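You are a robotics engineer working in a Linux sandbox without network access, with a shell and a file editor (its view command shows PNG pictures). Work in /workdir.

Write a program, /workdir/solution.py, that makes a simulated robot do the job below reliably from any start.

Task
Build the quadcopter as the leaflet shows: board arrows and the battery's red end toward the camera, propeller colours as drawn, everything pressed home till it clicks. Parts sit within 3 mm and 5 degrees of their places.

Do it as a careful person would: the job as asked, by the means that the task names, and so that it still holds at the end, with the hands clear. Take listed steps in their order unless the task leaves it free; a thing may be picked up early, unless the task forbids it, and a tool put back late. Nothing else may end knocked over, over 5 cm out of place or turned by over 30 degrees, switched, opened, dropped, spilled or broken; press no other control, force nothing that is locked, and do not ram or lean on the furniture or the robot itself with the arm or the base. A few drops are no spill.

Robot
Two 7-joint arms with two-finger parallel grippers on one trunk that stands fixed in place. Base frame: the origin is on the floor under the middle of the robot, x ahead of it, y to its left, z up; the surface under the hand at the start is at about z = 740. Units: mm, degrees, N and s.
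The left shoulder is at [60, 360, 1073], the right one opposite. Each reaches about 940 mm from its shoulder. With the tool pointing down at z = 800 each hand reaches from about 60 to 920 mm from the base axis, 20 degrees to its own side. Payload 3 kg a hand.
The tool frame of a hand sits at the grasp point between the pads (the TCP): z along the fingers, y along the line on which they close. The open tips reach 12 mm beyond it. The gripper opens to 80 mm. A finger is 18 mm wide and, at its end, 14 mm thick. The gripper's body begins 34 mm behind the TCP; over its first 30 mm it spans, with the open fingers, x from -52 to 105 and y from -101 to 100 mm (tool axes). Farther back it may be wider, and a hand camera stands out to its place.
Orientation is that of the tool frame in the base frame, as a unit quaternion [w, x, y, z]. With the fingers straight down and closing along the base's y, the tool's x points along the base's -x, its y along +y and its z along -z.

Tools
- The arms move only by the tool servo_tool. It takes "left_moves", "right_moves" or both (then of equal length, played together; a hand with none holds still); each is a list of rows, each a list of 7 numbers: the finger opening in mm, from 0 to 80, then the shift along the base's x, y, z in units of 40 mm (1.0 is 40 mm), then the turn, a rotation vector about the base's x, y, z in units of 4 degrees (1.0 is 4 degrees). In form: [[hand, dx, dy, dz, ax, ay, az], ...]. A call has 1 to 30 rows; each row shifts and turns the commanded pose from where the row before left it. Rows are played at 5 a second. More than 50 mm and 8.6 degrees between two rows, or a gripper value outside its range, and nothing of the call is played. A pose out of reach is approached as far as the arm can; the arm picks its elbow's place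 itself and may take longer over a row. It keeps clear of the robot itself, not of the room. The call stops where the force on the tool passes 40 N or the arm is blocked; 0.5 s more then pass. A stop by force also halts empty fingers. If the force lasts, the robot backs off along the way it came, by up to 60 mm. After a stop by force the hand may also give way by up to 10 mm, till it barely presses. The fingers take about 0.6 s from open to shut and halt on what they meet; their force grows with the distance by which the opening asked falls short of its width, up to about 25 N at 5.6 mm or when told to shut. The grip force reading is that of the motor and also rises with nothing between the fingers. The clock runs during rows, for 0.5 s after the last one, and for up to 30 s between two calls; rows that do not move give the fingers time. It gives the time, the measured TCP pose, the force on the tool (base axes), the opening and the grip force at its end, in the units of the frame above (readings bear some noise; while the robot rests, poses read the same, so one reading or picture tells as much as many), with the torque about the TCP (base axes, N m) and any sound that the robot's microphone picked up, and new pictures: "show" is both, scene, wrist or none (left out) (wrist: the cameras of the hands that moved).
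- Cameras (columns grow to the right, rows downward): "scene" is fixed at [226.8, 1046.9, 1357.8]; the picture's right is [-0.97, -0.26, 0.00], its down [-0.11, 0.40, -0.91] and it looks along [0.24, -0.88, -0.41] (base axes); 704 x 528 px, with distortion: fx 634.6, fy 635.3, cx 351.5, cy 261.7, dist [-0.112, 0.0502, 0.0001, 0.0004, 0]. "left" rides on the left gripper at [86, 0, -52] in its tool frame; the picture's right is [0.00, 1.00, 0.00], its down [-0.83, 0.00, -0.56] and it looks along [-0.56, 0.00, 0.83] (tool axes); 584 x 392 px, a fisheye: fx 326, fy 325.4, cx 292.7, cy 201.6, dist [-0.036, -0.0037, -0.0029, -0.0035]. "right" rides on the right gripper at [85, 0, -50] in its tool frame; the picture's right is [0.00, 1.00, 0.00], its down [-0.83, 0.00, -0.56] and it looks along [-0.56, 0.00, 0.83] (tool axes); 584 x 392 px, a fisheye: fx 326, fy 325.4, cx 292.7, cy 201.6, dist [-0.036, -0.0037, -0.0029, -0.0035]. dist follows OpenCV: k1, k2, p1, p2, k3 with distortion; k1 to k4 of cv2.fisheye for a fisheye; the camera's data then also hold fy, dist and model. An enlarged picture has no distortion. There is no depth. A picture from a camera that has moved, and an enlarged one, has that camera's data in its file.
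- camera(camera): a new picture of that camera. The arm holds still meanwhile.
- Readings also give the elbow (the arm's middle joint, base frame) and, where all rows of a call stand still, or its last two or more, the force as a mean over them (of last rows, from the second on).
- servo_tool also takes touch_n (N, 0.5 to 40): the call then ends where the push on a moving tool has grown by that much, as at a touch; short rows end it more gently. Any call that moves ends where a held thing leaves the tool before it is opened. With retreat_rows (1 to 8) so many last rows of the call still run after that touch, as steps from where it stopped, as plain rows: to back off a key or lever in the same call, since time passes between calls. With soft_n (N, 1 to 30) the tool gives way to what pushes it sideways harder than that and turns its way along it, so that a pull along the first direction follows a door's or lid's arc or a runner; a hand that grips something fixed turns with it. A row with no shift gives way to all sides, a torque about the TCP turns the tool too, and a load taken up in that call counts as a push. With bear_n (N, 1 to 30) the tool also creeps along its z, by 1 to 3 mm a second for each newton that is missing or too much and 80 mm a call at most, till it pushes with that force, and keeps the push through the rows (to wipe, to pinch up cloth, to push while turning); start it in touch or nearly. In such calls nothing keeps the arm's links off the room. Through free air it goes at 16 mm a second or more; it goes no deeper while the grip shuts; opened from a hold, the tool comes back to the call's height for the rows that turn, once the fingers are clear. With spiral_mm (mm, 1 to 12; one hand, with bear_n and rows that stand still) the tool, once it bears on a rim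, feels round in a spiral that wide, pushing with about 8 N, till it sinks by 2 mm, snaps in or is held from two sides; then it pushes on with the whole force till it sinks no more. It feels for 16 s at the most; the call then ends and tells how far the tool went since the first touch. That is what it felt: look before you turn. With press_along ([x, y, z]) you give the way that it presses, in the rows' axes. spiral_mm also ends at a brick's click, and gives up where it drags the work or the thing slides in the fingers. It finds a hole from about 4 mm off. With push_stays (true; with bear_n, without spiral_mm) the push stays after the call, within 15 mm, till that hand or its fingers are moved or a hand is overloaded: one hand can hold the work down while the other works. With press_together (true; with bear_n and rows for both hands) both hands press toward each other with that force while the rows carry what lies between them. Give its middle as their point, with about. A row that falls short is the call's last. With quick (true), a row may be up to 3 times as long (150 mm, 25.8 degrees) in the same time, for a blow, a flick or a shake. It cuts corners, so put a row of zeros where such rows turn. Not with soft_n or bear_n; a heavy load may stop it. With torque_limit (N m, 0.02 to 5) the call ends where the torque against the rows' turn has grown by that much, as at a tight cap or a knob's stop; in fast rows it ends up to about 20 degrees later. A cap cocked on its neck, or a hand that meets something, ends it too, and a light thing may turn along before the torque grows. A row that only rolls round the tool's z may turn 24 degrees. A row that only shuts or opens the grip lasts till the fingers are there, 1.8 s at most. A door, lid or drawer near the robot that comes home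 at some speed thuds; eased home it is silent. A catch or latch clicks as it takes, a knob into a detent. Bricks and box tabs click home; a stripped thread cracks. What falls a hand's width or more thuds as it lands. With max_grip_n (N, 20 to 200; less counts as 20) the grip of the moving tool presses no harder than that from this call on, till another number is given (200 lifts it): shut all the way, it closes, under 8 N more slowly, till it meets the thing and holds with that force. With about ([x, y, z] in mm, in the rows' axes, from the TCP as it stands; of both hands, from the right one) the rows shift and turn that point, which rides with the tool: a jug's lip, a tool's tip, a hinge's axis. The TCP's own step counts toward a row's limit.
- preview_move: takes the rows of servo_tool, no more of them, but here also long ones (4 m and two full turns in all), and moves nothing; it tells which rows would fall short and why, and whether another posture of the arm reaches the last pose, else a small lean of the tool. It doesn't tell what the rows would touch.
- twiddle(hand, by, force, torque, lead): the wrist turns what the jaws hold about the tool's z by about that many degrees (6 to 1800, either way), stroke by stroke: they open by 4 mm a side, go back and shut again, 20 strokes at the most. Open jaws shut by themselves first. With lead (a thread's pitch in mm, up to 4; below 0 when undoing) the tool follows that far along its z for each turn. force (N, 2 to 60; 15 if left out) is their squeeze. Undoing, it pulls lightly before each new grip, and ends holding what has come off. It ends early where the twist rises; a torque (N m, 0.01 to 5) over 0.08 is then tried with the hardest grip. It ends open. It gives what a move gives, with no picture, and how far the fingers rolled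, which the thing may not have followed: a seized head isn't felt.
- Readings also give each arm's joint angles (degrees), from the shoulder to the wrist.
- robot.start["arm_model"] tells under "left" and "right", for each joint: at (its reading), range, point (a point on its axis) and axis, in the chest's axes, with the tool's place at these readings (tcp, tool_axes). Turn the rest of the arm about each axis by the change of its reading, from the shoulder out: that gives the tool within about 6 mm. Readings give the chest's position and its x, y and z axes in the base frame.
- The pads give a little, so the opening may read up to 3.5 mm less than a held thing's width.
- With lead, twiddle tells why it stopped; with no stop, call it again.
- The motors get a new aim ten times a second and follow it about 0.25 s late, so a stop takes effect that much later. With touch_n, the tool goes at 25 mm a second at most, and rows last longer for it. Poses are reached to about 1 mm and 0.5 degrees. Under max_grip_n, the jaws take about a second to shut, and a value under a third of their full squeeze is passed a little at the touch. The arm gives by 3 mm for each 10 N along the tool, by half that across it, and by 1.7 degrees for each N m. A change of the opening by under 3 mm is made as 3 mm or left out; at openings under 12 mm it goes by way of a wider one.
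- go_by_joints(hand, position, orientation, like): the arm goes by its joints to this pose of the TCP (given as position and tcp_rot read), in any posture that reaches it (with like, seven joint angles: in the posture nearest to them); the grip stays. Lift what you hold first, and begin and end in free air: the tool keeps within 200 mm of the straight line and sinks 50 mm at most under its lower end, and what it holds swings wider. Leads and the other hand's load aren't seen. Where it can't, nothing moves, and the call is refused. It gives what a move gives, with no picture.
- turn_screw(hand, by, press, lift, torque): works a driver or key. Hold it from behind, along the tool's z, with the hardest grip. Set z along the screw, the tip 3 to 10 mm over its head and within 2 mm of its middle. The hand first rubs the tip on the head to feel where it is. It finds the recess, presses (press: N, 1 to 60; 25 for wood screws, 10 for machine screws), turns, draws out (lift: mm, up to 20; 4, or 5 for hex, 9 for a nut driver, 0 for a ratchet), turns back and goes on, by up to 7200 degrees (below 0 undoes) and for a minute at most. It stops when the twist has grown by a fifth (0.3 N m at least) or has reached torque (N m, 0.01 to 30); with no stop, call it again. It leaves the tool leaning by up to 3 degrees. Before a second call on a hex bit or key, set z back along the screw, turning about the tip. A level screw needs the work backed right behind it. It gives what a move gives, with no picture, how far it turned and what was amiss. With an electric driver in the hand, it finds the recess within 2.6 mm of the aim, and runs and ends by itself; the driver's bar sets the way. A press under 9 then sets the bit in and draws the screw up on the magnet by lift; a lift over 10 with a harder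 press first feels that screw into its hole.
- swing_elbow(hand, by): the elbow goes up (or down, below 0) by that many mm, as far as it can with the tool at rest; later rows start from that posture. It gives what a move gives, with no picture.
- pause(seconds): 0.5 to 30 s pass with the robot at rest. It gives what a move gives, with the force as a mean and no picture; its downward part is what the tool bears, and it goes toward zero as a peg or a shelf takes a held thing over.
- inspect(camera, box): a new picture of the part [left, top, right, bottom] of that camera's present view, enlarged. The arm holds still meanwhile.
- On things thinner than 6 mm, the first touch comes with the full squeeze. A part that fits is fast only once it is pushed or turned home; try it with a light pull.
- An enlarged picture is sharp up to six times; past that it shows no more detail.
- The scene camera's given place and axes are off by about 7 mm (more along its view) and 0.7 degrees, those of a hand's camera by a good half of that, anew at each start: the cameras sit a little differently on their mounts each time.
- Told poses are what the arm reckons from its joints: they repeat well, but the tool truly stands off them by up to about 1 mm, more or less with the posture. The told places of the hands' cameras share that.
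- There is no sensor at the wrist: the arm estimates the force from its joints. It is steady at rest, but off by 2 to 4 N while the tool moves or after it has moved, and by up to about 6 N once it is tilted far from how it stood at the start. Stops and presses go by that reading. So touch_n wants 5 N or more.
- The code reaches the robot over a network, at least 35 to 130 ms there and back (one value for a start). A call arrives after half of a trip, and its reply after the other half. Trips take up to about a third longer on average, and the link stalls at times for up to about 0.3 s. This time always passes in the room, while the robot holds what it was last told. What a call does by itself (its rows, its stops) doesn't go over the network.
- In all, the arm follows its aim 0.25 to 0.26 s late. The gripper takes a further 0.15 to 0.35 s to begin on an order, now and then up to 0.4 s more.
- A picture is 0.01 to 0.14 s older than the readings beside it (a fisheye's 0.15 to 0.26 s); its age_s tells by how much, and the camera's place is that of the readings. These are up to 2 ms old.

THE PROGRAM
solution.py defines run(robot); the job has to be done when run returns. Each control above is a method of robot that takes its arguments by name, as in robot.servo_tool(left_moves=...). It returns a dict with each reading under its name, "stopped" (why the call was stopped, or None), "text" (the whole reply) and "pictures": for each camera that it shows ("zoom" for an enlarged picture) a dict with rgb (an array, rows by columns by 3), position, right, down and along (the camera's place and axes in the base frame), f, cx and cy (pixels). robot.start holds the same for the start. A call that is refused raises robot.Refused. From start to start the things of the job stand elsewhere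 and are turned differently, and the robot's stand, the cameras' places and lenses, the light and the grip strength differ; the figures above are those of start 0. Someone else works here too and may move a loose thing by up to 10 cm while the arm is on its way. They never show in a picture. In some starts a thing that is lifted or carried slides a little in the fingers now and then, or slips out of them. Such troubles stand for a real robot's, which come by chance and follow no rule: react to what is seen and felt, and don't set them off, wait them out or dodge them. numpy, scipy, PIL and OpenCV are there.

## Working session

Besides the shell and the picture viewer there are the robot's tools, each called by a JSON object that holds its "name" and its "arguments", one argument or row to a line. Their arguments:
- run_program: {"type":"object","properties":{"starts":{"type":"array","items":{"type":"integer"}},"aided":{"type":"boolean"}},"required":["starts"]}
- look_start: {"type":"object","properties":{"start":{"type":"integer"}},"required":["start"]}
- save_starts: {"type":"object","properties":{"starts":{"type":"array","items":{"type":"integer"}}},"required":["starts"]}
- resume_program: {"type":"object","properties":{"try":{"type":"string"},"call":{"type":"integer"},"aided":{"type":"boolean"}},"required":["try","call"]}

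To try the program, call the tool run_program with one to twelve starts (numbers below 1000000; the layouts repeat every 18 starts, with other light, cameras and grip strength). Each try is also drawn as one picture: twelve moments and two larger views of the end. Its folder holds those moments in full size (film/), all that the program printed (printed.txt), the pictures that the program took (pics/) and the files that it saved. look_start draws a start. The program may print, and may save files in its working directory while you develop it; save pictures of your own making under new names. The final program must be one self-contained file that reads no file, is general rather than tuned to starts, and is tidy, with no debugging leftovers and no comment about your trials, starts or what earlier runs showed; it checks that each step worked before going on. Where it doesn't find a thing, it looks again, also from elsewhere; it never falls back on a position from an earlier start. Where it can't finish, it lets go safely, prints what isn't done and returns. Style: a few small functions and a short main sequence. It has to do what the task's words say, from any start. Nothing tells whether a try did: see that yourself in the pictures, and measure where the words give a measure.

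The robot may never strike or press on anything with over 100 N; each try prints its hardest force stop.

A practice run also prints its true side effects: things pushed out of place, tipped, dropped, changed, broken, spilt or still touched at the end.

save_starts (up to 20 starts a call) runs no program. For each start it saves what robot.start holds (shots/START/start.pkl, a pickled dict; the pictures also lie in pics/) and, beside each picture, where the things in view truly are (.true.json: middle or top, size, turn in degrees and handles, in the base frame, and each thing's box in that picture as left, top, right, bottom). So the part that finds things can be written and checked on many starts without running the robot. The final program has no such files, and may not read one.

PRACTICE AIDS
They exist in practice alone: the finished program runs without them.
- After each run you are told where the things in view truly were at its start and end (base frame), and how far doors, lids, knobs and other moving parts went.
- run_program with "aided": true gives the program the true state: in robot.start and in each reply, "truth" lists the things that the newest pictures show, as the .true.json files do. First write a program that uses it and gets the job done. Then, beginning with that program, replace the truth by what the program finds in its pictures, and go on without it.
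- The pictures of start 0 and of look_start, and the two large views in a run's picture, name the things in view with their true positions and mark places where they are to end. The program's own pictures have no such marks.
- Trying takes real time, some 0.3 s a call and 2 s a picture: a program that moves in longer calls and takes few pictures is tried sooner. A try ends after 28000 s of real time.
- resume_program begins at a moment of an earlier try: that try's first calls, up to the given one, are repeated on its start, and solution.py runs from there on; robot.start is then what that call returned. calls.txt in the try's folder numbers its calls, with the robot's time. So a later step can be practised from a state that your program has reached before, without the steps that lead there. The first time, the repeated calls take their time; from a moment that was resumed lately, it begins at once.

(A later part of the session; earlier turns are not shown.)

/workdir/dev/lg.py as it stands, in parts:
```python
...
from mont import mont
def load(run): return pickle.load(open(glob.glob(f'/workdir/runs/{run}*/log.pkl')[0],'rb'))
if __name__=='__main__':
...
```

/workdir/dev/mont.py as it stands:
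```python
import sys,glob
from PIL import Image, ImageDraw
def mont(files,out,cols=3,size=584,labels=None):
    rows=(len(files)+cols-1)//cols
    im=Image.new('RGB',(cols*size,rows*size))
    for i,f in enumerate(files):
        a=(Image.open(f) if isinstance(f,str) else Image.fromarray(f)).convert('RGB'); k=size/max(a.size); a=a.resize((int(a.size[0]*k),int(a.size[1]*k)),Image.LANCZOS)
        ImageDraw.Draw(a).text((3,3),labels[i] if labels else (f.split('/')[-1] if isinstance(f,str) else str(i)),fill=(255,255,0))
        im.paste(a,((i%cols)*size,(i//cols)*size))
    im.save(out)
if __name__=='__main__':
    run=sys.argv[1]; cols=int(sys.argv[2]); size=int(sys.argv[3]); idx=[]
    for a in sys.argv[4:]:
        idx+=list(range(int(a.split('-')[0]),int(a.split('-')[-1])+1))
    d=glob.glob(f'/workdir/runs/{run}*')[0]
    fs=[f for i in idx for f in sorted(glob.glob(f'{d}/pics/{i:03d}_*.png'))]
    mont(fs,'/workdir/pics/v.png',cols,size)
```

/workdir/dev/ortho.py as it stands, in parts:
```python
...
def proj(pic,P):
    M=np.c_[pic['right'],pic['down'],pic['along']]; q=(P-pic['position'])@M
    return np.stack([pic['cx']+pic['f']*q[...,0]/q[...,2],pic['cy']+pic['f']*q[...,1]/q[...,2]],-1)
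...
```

View /workdir/pics/v.png

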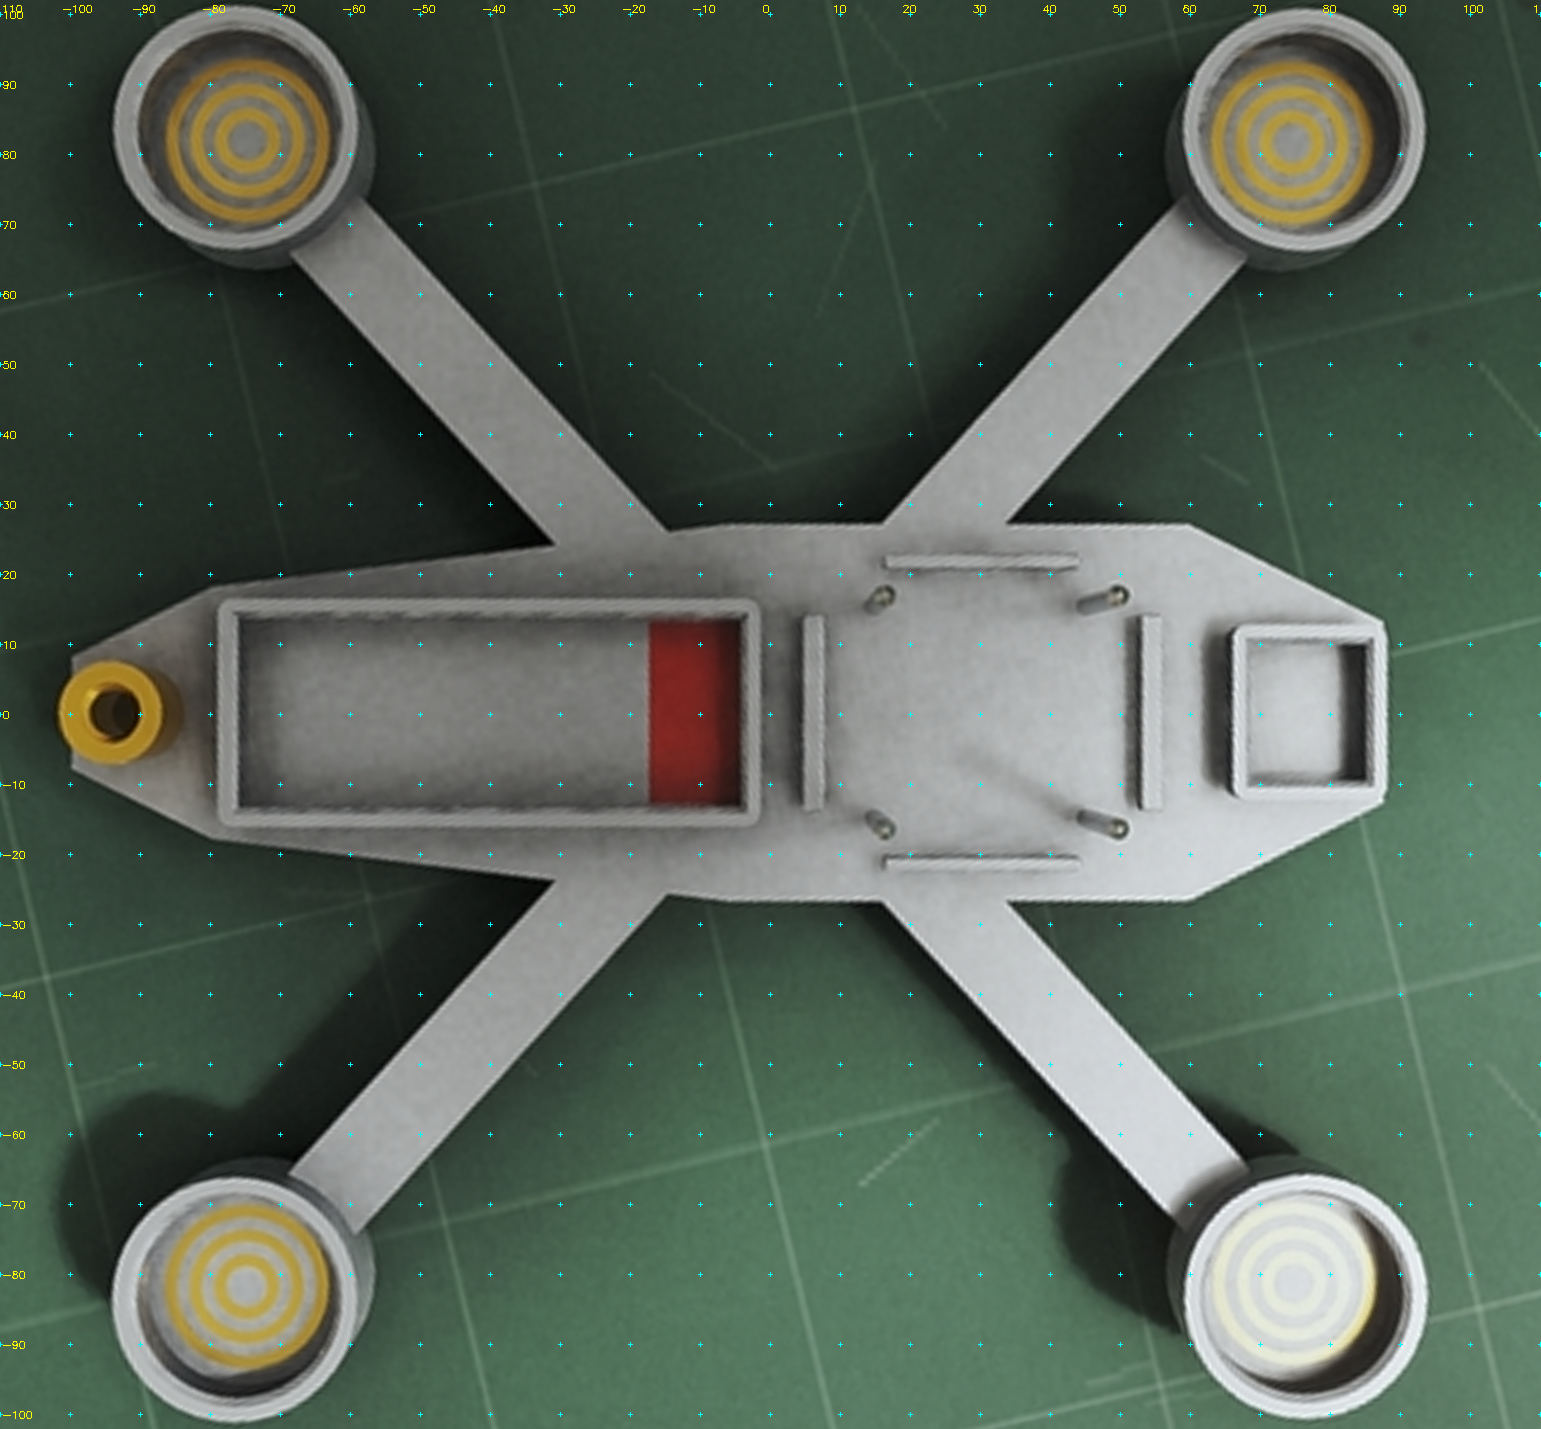

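```bash
cd /workdir/dev; cat > p0_head.py <<'E'
"""Builds the quadcopter of the leaflet with two arms.

Every part has a small 3D model whose edges are fitted to the pictures of the hand cameras: on the table
before the grasp, in the fingers over its place, and on the frame afterwards.  Lengths are in mm, angles in
degrees, and poses are 4 x 4 matrices in the base frame unless a name says otherwise.
"""
import itertools

import cv2
import numpy as np
from scipy.optimize import least_squares
from scipy.spatial import ConvexHull
from scipy.spatial.transform import Rotation

E
cat > p1_geometry.py <<'E'

# ---------------------------------------------------------------- poses and shapes

def pose(x=0.0, y=0.0, z=0.0, yaw=0.0, pitch=0.0, roll=0.0):
    T = np.eye(4)
    T[:3, :3] = Rotation.from_euler("ZYX", [yaw, pitch, roll], degrees=True).as_matrix()
    T[:3, 3] = x, y, z
    return T


def twist(step):
    """The pose of a shift (mm) and a rotation vector (radians)."""
    T = np.eye(4)
    T[:3, :3], T[:3, 3] = cv2.Rodrigues(np.array(step[3:6], float))[0], step[:3]
    return T


def untwist(T):
    return np.r_[T[:3, 3], Rotation.from_matrix(T[:3, :3]).as_rotvec()]


inv = np.linalg.inv


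def apply(T, points):
    return np.asarray(points, float) @ T[:3, :3].T + T[:3, 3]


def unit(v):
    return v / (np.linalg.norm(v, axis=-1, keepdims=True) + 1e-12)


def yaw_of(T):
    return np.degrees(np.arctan2(T[1, 0], T[0, 0]))


def angle(a, b):
    return np.degrees(np.arccos(np.clip(np.sum(unit(a) * unit(b), -1), -1, 1)))


def ring(radius, z, x=0.0, y=0.0, corners=32):
    a = np.linspace(0, 2 * np.pi, corners, endpoint=False)
    return np.c_[x + radius * np.cos(a), y + radius * np.sin(a), np.full(corners, z)]


def outline(length, width, z, x=0.0, y=0.0, corner=0.0):
    """A level rectangle, its corners rounded."""
    points = []
    for quarter, (sx, sy) in enumerate([(1, 1), (-1, 1), (-1, -1), (1, -1)]):
        for a in (quarter + np.linspace(0, 1, 5 if corner else 1)) * np.pi / 2:
            points.append([x + sx * (length / 2 - corner) + corner * np.cos(a),
                           y + sy * (width / 2 - corner) + corner * np.sin(a), z])
    return np.array(points)


def mirrored(half, z):
    """A level polygon from its half on the +y side."""
    return np.array([(x, y, z) for x, y in half] + [(x, -y, z) for x, y in half[::-1] if y])


def prism(base, top):
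    return np.r_[base, base * [1, 1, 0] + [0, 0, top]]


def lathe(profile, x=0.0, y=0.0, corners=32):
    return np.vstack([ring(radius, z, x, y, corners) for radius, z in profile])


def pillow(length, width, height, fillet):
    """A box with rounded edges that stands on z = 0."""
    arc = [(fillet * np.sin(a), fillet * (1 - np.cos(a))) for a in np.radians([1, 22, 45, 68, 90])]
    return np.vstack([outline(length - 2 * (fillet - r), width - 2 * (fillet - r), z, corner=r)
                      for r, rise in arc for z in (rise, height - rise)])


class Shape:
    """Convex solids and lines drawn on their upper faces, as points along the edges that a camera may see."""

    def __init__(self, solids, lines=(), step=1.0):
        self.hulls, edges = [], []
        for corners in solids:
            hull = ConvexHull(corners)
            self.hulls.append(np.unique(hull.equations.round(4), axis=0))
            face, k = np.nonzero(hull.neighbors > np.arange(len(hull.simplices))[:, None])
            ends = corners[hull.simplices[face[:, None], (k[:, None] + [1, 2]) % 3]]
            normals = np.stack([hull.equations[face, :3], hull.equations[hull.neighbors[face, k], :3]], 1)
            edges.append(np.concatenate([ends, normals], 1)[angle(normals[:, 0], normals[:, 1]) > 1])
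        for line in lines:
            up = np.tile([0.0, 0.0, 1.0], (len(line), 1))
            edges.append(np.stack([line, np.roll(line, 1, 0), up, up], 1))
        a, b, n1, n2 = np.concatenate(edges).transpose(1, 0, 2)
        length = np.linalg.norm(b - a, axis=1)
        count = np.ceil(length / step).astype(int)
        edge = np.repeat(np.arange(len(a)), count)
        share = np.concatenate([(np.arange(n) + 0.5) / n for n in count])
        self.points = a[edge] + (b - a)[edge] * share[:, None]
        self.tangents, self.n1, self.n2 = unit(b - a)[edge], n1[edge], n2[edge]
        self.weights = (length / np.maximum(count, 1))[edge]
        bend = angle(self.n1, self.n2)
        self.crease = (bend > 35) | (bend < 0.5)
        self.corners = np.vstack(solids)
        self.middle = (self.corners.min(0) + self.corners.max(0)) / 2
        self.radius = np.linalg.norm(self.corners - self.middle, axis=1).max()

    def hides(self, points, eye):
        """Which of the points lie behind a solid as seen from the eye (all in the shape's own frame)."""
        rays = unit(eye - points)
        hidden = np.zeros(len(points), bool)
        for planes in self.hulls:
            slope = rays @ planes[:, :3].T + 1e-9
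            reach = -(points @ planes[:, :3].T + planes[:, 3] + 0.05) / slope
            enter = np.where(slope < 0, reach, 0).max(1)
            hidden |= np.maximum(enter, 0) < np.where(slope > 0, reach, np.inf).min(1)
        return hidden

    def visible(self, eye):
        rays = unit(eye - self.points)
        a, b = np.sum(rays * self.n1, 1), np.sum(rays * self.n2, 1)
        found = np.nonzero((a * b < 0) | (self.crease & (a > 0) & (b > 0)))[0]
        return found[~self.hides(self.points[found], eye)]

E
cat > p3_vision.py <<'E'

# ---------------------------------------------------------------- pictures and fitting shapes to them

class View:
    """A picture with its lens, the camera's pose, and the (shape, pose) pairs known to stand in the way."""

    def __init__(self, rgb, lens, T, blockers=()):
        self.rgb, self.lens, self.T, self.blockers = rgb, lens, T, list(blockers)
        self.eye = T[:3, 3]

    def project(self, points):
        q, lens = (np.asarray(points, float) - self.eye) @ self.T[:3, :3], self.lens
        if lens.get("model") == "fisheye":
            off_axis = np.hypot(q[..., :1], q[..., 1:2]) + 1e-9
            theta = np.minimum(np.arctan2(off_axis, q[..., 2:]), 1.25)
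            flat = q[..., :2] / off_axis * theta * np.polyval([*lens["dist"][::-1], 1], theta ** 2)
        else:
            flat = q[..., :2] / np.maximum(q[..., 2:], 1e-3)
        return flat * [lens["f"], lens.get("fy", lens["f"])] + [lens["cx"], lens["cy"]]

    def inside(self, pixels, margin=2):
        return np.all((pixels >= margin) & (pixels < np.array(self.rgb.shape[1::-1]) - margin - 1), axis=-1)

    def scale(self, point):
        """Pixels per mm at a point."""
        across = unit(np.cross(point - self.eye, self.T[:3, 1]))
        return np.linalg.norm(self.project(point + across) - self.project(point))

    def sample(self, points, blur=0.0):
        pixels = self.project(points).astype(np.float32)
        rgb = cv2.GaussianBlur(self.rgb, (0, 0), blur) if blur > 0.3 else self.rgb
        return cv2.remap(rgb, pixels[..., 0], pixels[..., 1], cv2.INTER_LINEAR, borderMode=cv2.BORDER_REPLICATE)

    def hidden(self, points):
        hidden = ~self.inside(self.project(points))
        for shape, T in self.blockers:
            hidden |= shape.hides(apply(inv(T), points), apply(inv(T), self.eye))
        return hidden

    def edges(self, shape, T):
        """The shape's edge points that show here: places, pixels, normals in the picture and weights."""
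        found = shape.visible(apply(inv(T), self.eye))
        found = found[~self.hidden(apply(T, shape.points[found]))]
        points, tangents = apply(T, shape.points[found]), shape.tangents[found] @ T[:3, :3].T
        pixels = self.project(points)
        along = unit(self.project(points + 0.1 * tangents) - pixels)
        seen_length = np.linalg.norm(np.cross(tangents, unit(points - self.eye)), axis=1)
        return points, pixels, along[:, ::-1] * [-1, 1], shape.weights[found] * seen_length


def tones(rgb, blur):
    """Colours on a scale on which dark things have as much contrast as light ones."""
    return np.log(cv2.GaussianBlur(rgb.astype(np.float32), (0, 0), blur) + 30)


def edge_offsets(image, pixels, normals, span):
    """How far along each normal the best edge lies (pixels), and how strong it is (0 to 1)."""
    step = max(0.5, span / 10)
    offsets = np.arange(-np.ceil(span / step) - 2, np.ceil(span / step) + 3) * step
    grid = (pixels[:, None] + offsets[:, None] * normals[:, None]).astype(np.float32)
    profile = cv2.remap(image, grid[..., 0], grid[..., 1], cv2.INTER_CUBIC, borderMode=cv2.BORDER_REPLICATE)
    slope = np.linalg.norm(profile[:, 2:] - profile[:, :-2], axis=2) / step / 2
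    before, here, after = slope[:, :-2], slope[:, 1:-1], slope[:, 2:]
    strength = np.where((here > before) & (here >= after), here ** 2 / (here ** 2 + 0.035 ** 2), 0)
    best = np.argmax(strength * np.sqrt(here) * np.exp(-2 * (offsets[2:-2] / span) ** 2), 1)
    a, b, c, strength = (v[np.arange(len(best)), best] for v in (before, here, after, strength))
    return offsets[2:-2][best] + step * np.clip((a - c) / (2 * (a - 2 * b + c) - 1e-9), -1, 1), strength


def refine(views, shape, start, slack, spans=(2.0, 1.2, 0.7, 0.4)):
    """Fits a shape's pose to the edges in the views.  slack tells how far it may be from the start (mm along
    and degrees about its own axes).  Gives the pose and the share of the shape's edges that were found."""
    T, stiffness = start, np.diag(1 / np.r_[slack[:3], np.radians(slack[3:])] ** 2)
    for span in spans:
        reach = [max(span * view.scale(apply(T, shape.middle)), 1.5) for view in views]
        images = [tones(view.rgb, max(0.7, r / 6)) for view, r in zip(views, reach)]
        for _ in range(2):
            rows, hits, total = [], 0.0, 1e-9
            for view, image, r in zip(views, images, reach):
                points, pixels, normals, weights = view.edges(shape, T)
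                if len(points) < 10:
                    continue
                offsets, strength = edge_offsets(image, pixels, normals, r)
                nudged = [apply(T @ twist(1e-3 * e) @ inv(T), points) for e in np.eye(6)]
                slopes = np.stack([np.sum((view.project(p) - pixels) * normals, 1) for p in nudged], 1) * 1e3
                rows.append(np.c_[slopes / r, offsets / r, weights * strength])
                hits += np.sum(weights * strength * (np.abs(offsets) < 0.6 * r))
                total += weights.sum()
            if not rows:
                return T, 0.0
            slopes, offsets, weights = np.split(np.vstack(rows), [6, 7], axis=1)
            step = np.zeros(6)
            for width in (1.0, 0.7, 0.5, 0.5):
                weighted = (slopes * weights / (1 + ((offsets - slopes @ step[:, None]) / width) ** 2) ** 2).T
                step = np.linalg.solve(weighted @ slopes + stiffness,
                                       weighted @ offsets[:, 0] - stiffness @ untwist(inv(start) @ T))
            T = T @ twist(step)
    return T, hits / total

E
cat > core.py <<'E'
import glob,pickle
for f in ['p0_head','p1_geometry','p3_vision']: exec(open(f'/workdir/dev/{f}.py').read())
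np.set_printoptions(precision=2, suppress=True, linewidth=170)
def told(pic):
    T=np.eye(4); T[:3,:3]=Rotation.from_matrix(np.c_[pic['right'],pic['down'],pic['along']]).as_matrix(); T[:3,3]=pic['position']; return T
def load(run): return pickle.load(open(glob.glob(f'/workdir/runs/{run}*/log.pkl')[0],'rb'))
def draw(view,items,k=1,crop=None):
    im=cv2.resize(view.rgb,None,fx=k,fy=k,interpolation=cv2.INTER_CUBIC)
    for shape,T in items:
        _,px,_,_=view.edges(shape,T)
        for p in (px+0.5)*k-0.5: cv2.circle(im,(int(round(p[0]*8)),int(round(p[1]*8))),5,(255,0,255),-1,cv2.LINE_AA,3)
    return im
def desc(T):
    e=Rotation.from_matrix(T[:3,:3]).as_euler('ZYX',degrees=True); return np.r_[T[:3,3],e]
from mont import mont
E
cat > ba.py <<'E'
from core import *
from scipy.spatial import cKDTree
def bundle(entries,build,P,free,T0,X0,freeX=False,spans=(1.2,0.7,0.4,0.3),zfree=True,pv=(0.5,0.15),freeT=(0,1,2,5)):
    """P params; per-view small pose errors with priors"""
    P=dict(P); n=len(entries); x=np.r_[[P[k] for k in free],np.zeros(12+6*n)]; m=len(free)
    def unpack(x):
        Q=dict(P); Q.update(zip(free,x[:m])); sc=np.array([1,1,1,.01,.01,.01])
        T=T0@twist(x[m:m+6]*sc); X=X0@twist(x[m+6:m+12]*sc)
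        V=[View(e['pic']['rgb'],e['pic'],told(e['pic'])@X@twist(x[m+12+6*i:m+18+6*i]*sc)) for i,e in enumerate(entries)]
        return Q,T,X,V
    x00=x.copy()
    for span in spans:
      for it in range(2):
        Q,T,X,V=unpack(x); S=build(Q); obs=[]
        for v in V:
            r=max(1.5,span*v.scale(apply(T,S.middle))); pts,px,nr,w=v.edges(S,T)
            off,st=edge_offsets(tones(v.rgb,max(0.7,r/6)),px,nr,r); obs.append((pts,px,nr,w*st,off,r))
        # jacobians
        cols=[]
        for j in range(len(x)):
            d=np.zeros(len(x)); d[j]=1e-3; Q2,T2,X2,V2=unpack(x+d); col=[]
            if j<m:
                S2=build(Q2); tr=cKDTree(np.c_[apply(T,S2.points),3*(S2.n1+S2.n2)]); tr0=cKDTree(apply(T,S.points))
            for v2,(pts,px,nr,w,off,r) in zip(V2,obs):
                if j<m:
                    i0=tr0.query(pts)[1]; dd,i2=tr.query(np.c_[pts,3*(S.n1+S.n2)[i0]]); p2=apply(T,S2.points[i2]); dp=p2-pts
                    t=S.tangents[i0]@T[:3,:3].T; dp-=t*np.sum(dp*t,1)[:,None]; dp[np.linalg.norm(dp,axis=1)>0.005]=0; p2=pts+dp
                else: p2=apply(T2@inv(T),pts)
                col.append(np.sum((v2.project(p2)-px)*nr,1)*1e3/r)
            cols.append(np.concatenate(col))
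        J=np.array(cols).T; o=np.concatenate([b[4]/b[5] for b in obs]); w=np.concatenate([b[3] for b in obs])
        sig=np.r_[np.full(m,1.0),[(20 if i in freeT else 1e-3) for i in range(6)],np.full(6,5 if freeX else 1e-3),np.tile([pv[0]]*3+[pv[1]*1.75]*3,n)]
        K=np.diag(1/sig**2); s=np.zeros(len(x))
        for wd in (1,.7,.5,.5):
            W=(J*(w/(1+((o-J@s)/wd)**2)**2)[:,None]).T; s=np.linalg.solve(W@J+K,W@o-K@(x-x00))
        x=x+s
    Q,T,X,V=unpack(x)
    print({k:round(float(Q[k]),2) for k in free}); print('T',desc(T),'X',untwist(X)*[1,1,1,57.3,57.3,57.3]); print('view err',x[m+12:].reshape(-1,6)*[1,1,1,.573,.573,.573])
    return Q,T,X,V
E
cat > b1.py <<'E'
from ba import *
def build(p):
    g=type('P',(),p); S=[];Ls=[]
    S.append(prism(mirrored([(g.xn,g.yn),(g.x2,g.y2),(g.x3,g.y2),(g.x4,g.y4),(g.xt,g.yt)],g.z0),g.z1))
    for sx in (1,-1):
        for sy in (1,-1):
            c=np.array([g.cx*sx,g.cy*sy]); S.append(prism(ring(g.cr,g.cz0,*c),g.cz1)); Ls.append(ring(g.ci,g.cz1,*c))
            a=np.array([g.ax*sx,27*sy]); d=c-a; yaw=np.degrees(np.arctan2(d[1],d[0])); l=np.linalg.norm(d)
            S.append(apply(pose(*c,0,yaw),prism(outline(60,g.aw,g.z0,x=-45),g.z1)))
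            S.append(lathe([(1.5,g.z1),(1.5,g.pz-1.5),(0.5,g.pz)],g.px+sx*g.ph,sy*g.ph,12))
    S.append(prism(outline(g.tl,g.tw,g.z1,x=g.tx,corner=1.5),g.tz)); Ls.append(outline(g.til,g.tiw,g.tz,x=g.tx))
    S.append(prism(outline(g.kl,g.kw,g.z1,x=g.kx,corner=1.5),g.kz)); Ls.append(outline(g.kil,g.kiw,g.kz,x=g.kx))
    S.append(prism(ring(g.sr,g.z1,g.sx),g.sz)); Ls.append(ring(g.si,g.sz,g.sx))
    for s in (1,-1):
        S.append(prism(outline(g.rl,g.rw,g.z1,x=g.px,y=s*g.ry),g.rz)); S.append(prism(outline(g.rw2,g.rl,g.z1,x=g.px+s*g.rx),g.rz))
    return Shape(S,Ls,1.5)
P=dict(xn=88,yn=13,x2=60,y2=27,x3=-6,x4=-80,y4=18,xt=-100,yt=8,z0=12,z1=17,cx=75,cy=82,cr=17,cz0=12,cz1=23,ci=15.3,ax=24.7,aw=13,pz=41,px=30,ph=15.25,
 tl=75.5,tw=31.5,tx=-39.5,tz=23,til=72,tiw=28,kl=21.5,kw=24.5,kx=75.5,kz=22,kil=18,kiw=21,sr=7,sx=-91.5,sz=26,si=3.5,rl=28,rw=2,rw2=2.5,ry=21,rx=23.8,rz=20)
if __name__=='__main__':
    E=load('003'); E=E+load('004')[34:]
    T0=pose(610.2,117,740,166.7); S=build(P)
    ims=[]
    for e in E:
        v=View(e['pic']['rgb'],e['pic'],told(e['pic'])); T,q=refine([v],S,T0,[5,5,5,2,2,2],(6,4,3,2,1.2,0.7,0.4)); print(e['tag'],desc(T),round(q,2)); ims.append(draw(v,[(S,T)]))
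    mont([ims[i] for i in (0,3,6,12,15,16)],'../pics/v.png',3,584)
E
time python3 b1.py
```

```text
frame [610.07 117.04 740.48 166.66   0.46  -0.23] 0.74
frame part [610.39 116.41 742.42 166.67  -0.01  -0.21] 0.84
frame part [610.39 115.93 741.33 166.56   0.12  -0.28] 0.72
frame [609.09 115.95 741.8  166.64   0.47  -0.25] 0.75
frame part [608.71 116.16 742.   166.67   0.44  -0.31] 0.74
frame part [608.8  116.2  742.55 166.66   0.33  -0.38] 0.63
frame [608.17 114.43 742.31 166.73   0.57   0.3 ] 0.74
frame part [607.66 115.04 742.41 166.74   0.48   0.17] 0.72
frame part [607.95 115.68 743.96 166.9    0.8   -0.13] 0.64
frame [608.19 117.84 742.07 166.59  -0.13  -0.53] 0.73
frame part [607.88 117.81 743.2  166.65  -0.17  -0.32] 0.66
frame part [608.02 116.74 743.8  166.61   0.05  -0.01] 0.63
frame [607.71 115.55 742.49 166.75   0.32   0.32] 0.7
frame part [607.49 116.02 742.8  166.77   0.38   0.17] 0.73
frame part [607.76 115.41 742.24 166.7    0.42   0.31] 0.66
frame [607.24 115.81 742.86 166.7    0.1    0.49] 0.72
frame [607.56 116.67 743.08 166.7    0.52  -0.13] 0.65
real	0m6.134s
user	0m5.871s
sys	0m0.321s
```

View /workdir/pics/v.png

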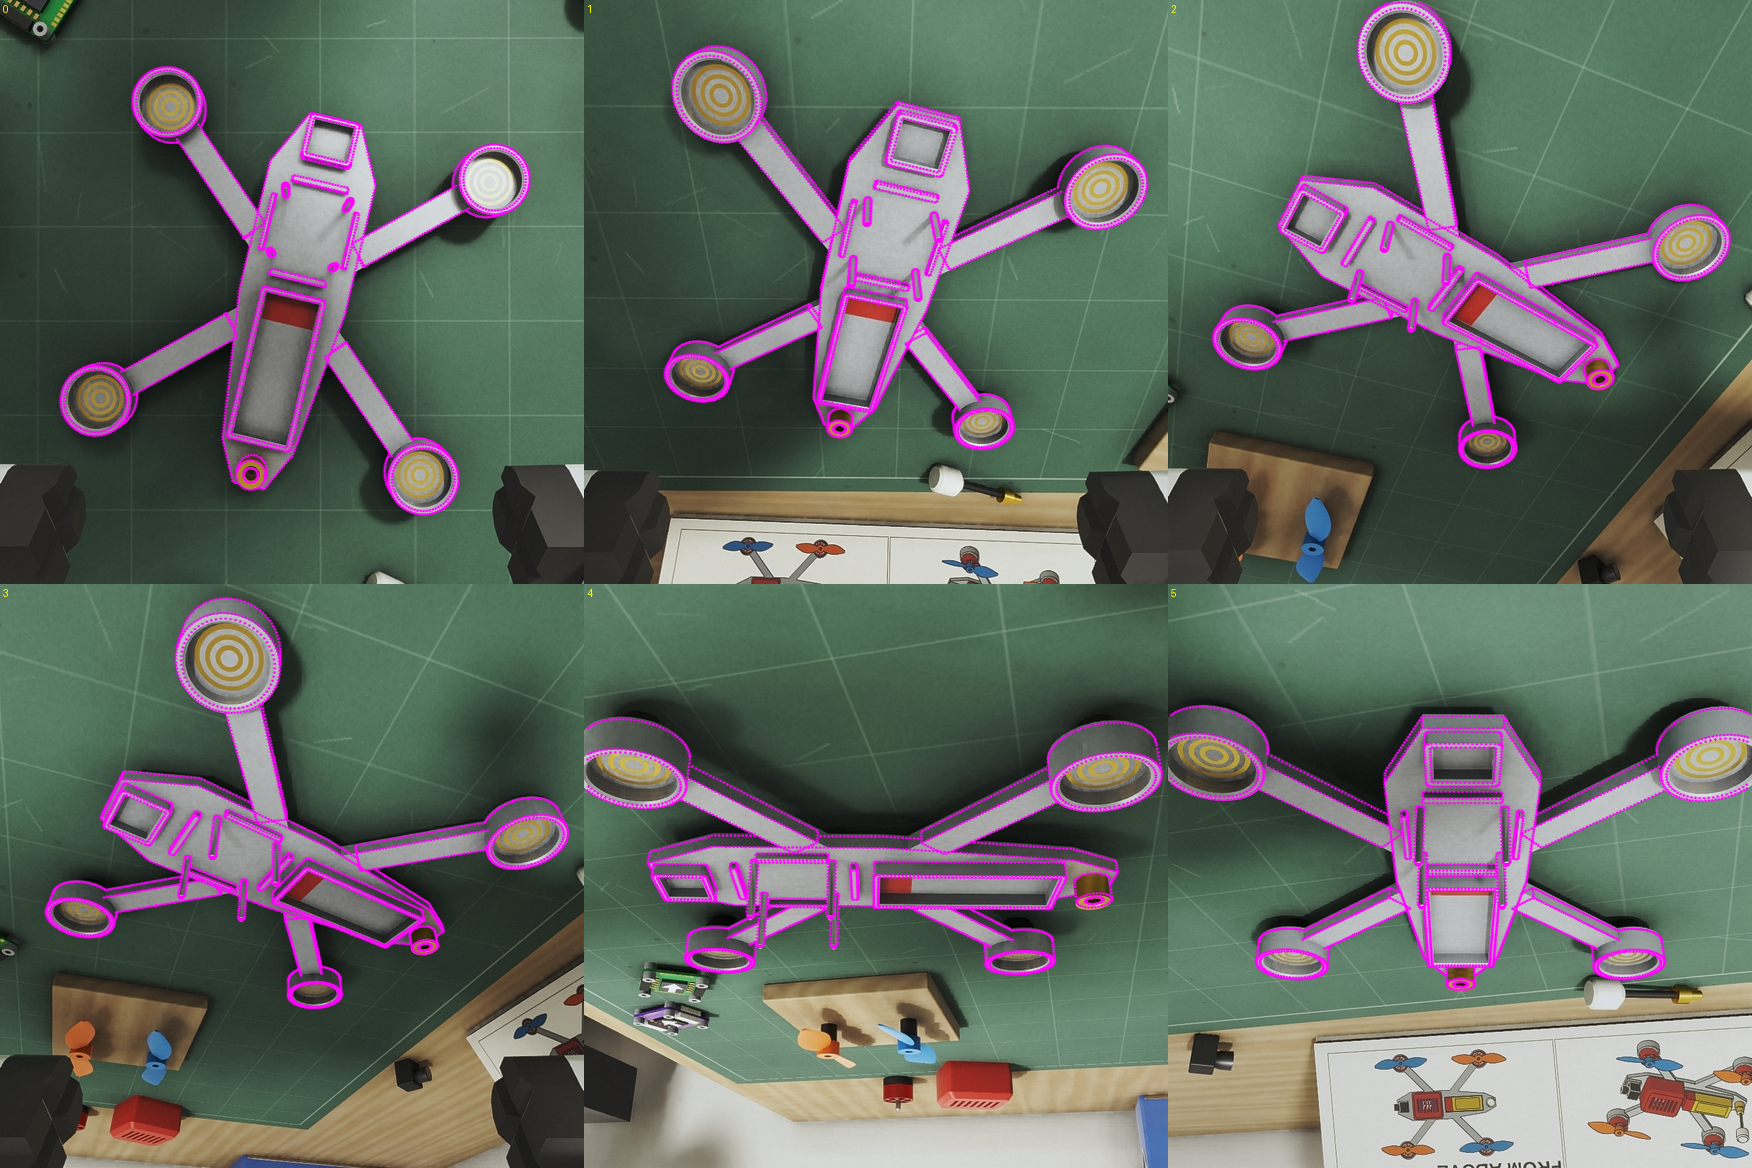

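```bash
cd /workdir/dev; cat > b2.py <<'E'
from b1 import *
E=load('003'); E=E+load('004')[34:]
T0=pose(608.2,116,742,166.7)
Q,T,X,V=bundle(E,build,P,[],T0,np.eye(4),True,spans=(5,3,2,1))
free=[k for k in P if k not in('cx','pz')]
Q,T,X,V=bundle(E,build,P,free,T,X,True,spans=(1.0,0.6,0.4,0.3))
pickle.dump((Q,T,X),open('frame.pkl','wb'))
S=build(Q)
mont([draw(V[i],[(S,T)],2) for i in (2,4,14,15)],'../pics/v.png',2,900)
E
time python3 b2.py
```

```text
{}
T [607.28 116.3  739.18 166.6    0.     0.  ] X [ 0.9  -0.79  1.82  0.48 -0.18 -0.04]
view err [[-0.43  0.11 -0.56 -0.04 -0.07  0.1 ]
 [-0.06 -0.04  0.37  0.03 -0.02  0.05]
 [ 0.19 -0.11  0.39 -0.01  0.06 -0.04]
 [ 0.11  0.1  -0.54 -0.    0.05  0.  ]
 [ 0.08  0.08 -0.01 -0.05  0.01 -0.01]
 [ 0.04  0.    0.3   0.02  0.03 -0.05]
 [ 0.14 -0.11 -0.29  0.06 -0.08 -0.02]
 [ 0.05  0.05  0.12 -0.02 -0.    0.02]
 [ 0.04 -0.07  0.3   0.01 -0.02  0.03]
 [ 0.1   0.04 -0.38  0.    0.05 -0.07]
 [ 0.04 -0.27  0.06  0.04  0.03  0.02]
 [ 0.16 -0.1   0.51 -0.02  0.03 -0.05]
 [-0.13 -0.07 -0.26 -0.01 -0.01  0.06]
 [ 0.01  0.    0.03 -0.02 -0.04 -0.01]
 [-0.01  0.01 -0.02 -0.03 -0.04 -0.  ]
 [-0.03  0.03 -0.26 -0.01  0.03 -0.01]
 [-0.29  0.34  0.26  0.03  0.   -0.02]]
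{'xn': 88.1, 'yn': 13.06, 'x2': 60.03, 'y2': 27.12, 'x3': -6.0, 'x4': -80.08, 'y4': 18.09, 'xt': -100.1, 'yt': 8.06, 'z0': 10.01, 'z1': 16.06, 'cy': 81.98, 'cr': 17.14, 'cz0': 10.03, 'cz1': 22.07, 'ci': 14.94, 'ax': 24.7, 'aw': 13.23, 'px': 30.02, 'ph': 15.25, 'tl': 75.98, 'tw': 31.94, 'tx': -39.54, 'tz': 22.03, 'til': 72.29, 'tiw': 28.33, 'kl': 21.76, 'kw': 24.71, 'kx': 76.02, 'kz': 21.04, 'kil': 18.13, 'kiw': 21.12, 'sr': 7.07, 'sx': -91.07, 'sz': 26.06, 'si': 4.15, 'rl': 27.71, 'rw': 1.81, 'rw2': 2.93, 'ry': 21.58, 'rx': 24.06, 'rz': 18.62}
T [607.19 116.42 740.31 166.66   0.     0.  ] X [ 0.68 -0.87  0.76  0.47 -0.13 -0.07]
view err [[-0.51  0.23 -0.14  0.01 -0.03  0.06]
 [ 0.01  0.11  0.43  0.1  -0.    0.05]
 [ 0.14 -0.07 -0.09  0.01  0.06 -0.  ]
 [ 0.34 -0.3  -0.1  -0.08  0.02 -0.02]
 [ 0.24 -0.11 -0.4  -0.08  0.   -0.02]
 [ 0.05 -0.14  0.24 -0.    0.03  0.01]
 [ 0.25 -0.14  0.07  0.06 -0.12 -0.06]
 [ 0.13  0.05 -0.02  0.   -0.04  0.04]
 [ 0.08 -0.03 -0.1   0.02 -0.03  0.03]
 [-0.1   0.03  0.02 -0.02  0.11 -0.09]
 [ 0.03 -0.05  0.03  0.07  0.05 -0.04]
 [-0.04 -0.05  0.03 -0.02  0.08 -0.  ]
 [ 0.01 -0.05 -0.07 -0.02 -0.06  0.05]
 [-0.09 -0.   -0.08 -0.01 -0.04  0.02]
 [-0.02  0.19 -0.03 -0.   -0.05  0.  ]
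 [-0.16  0.06  0.11 -0.03  0.01 -0.01]
 [-0.38  0.27  0.09  0.    0.02 -0.01]]
real	0m23.976s
user	0m26.486s
sys	0m0.404s
```

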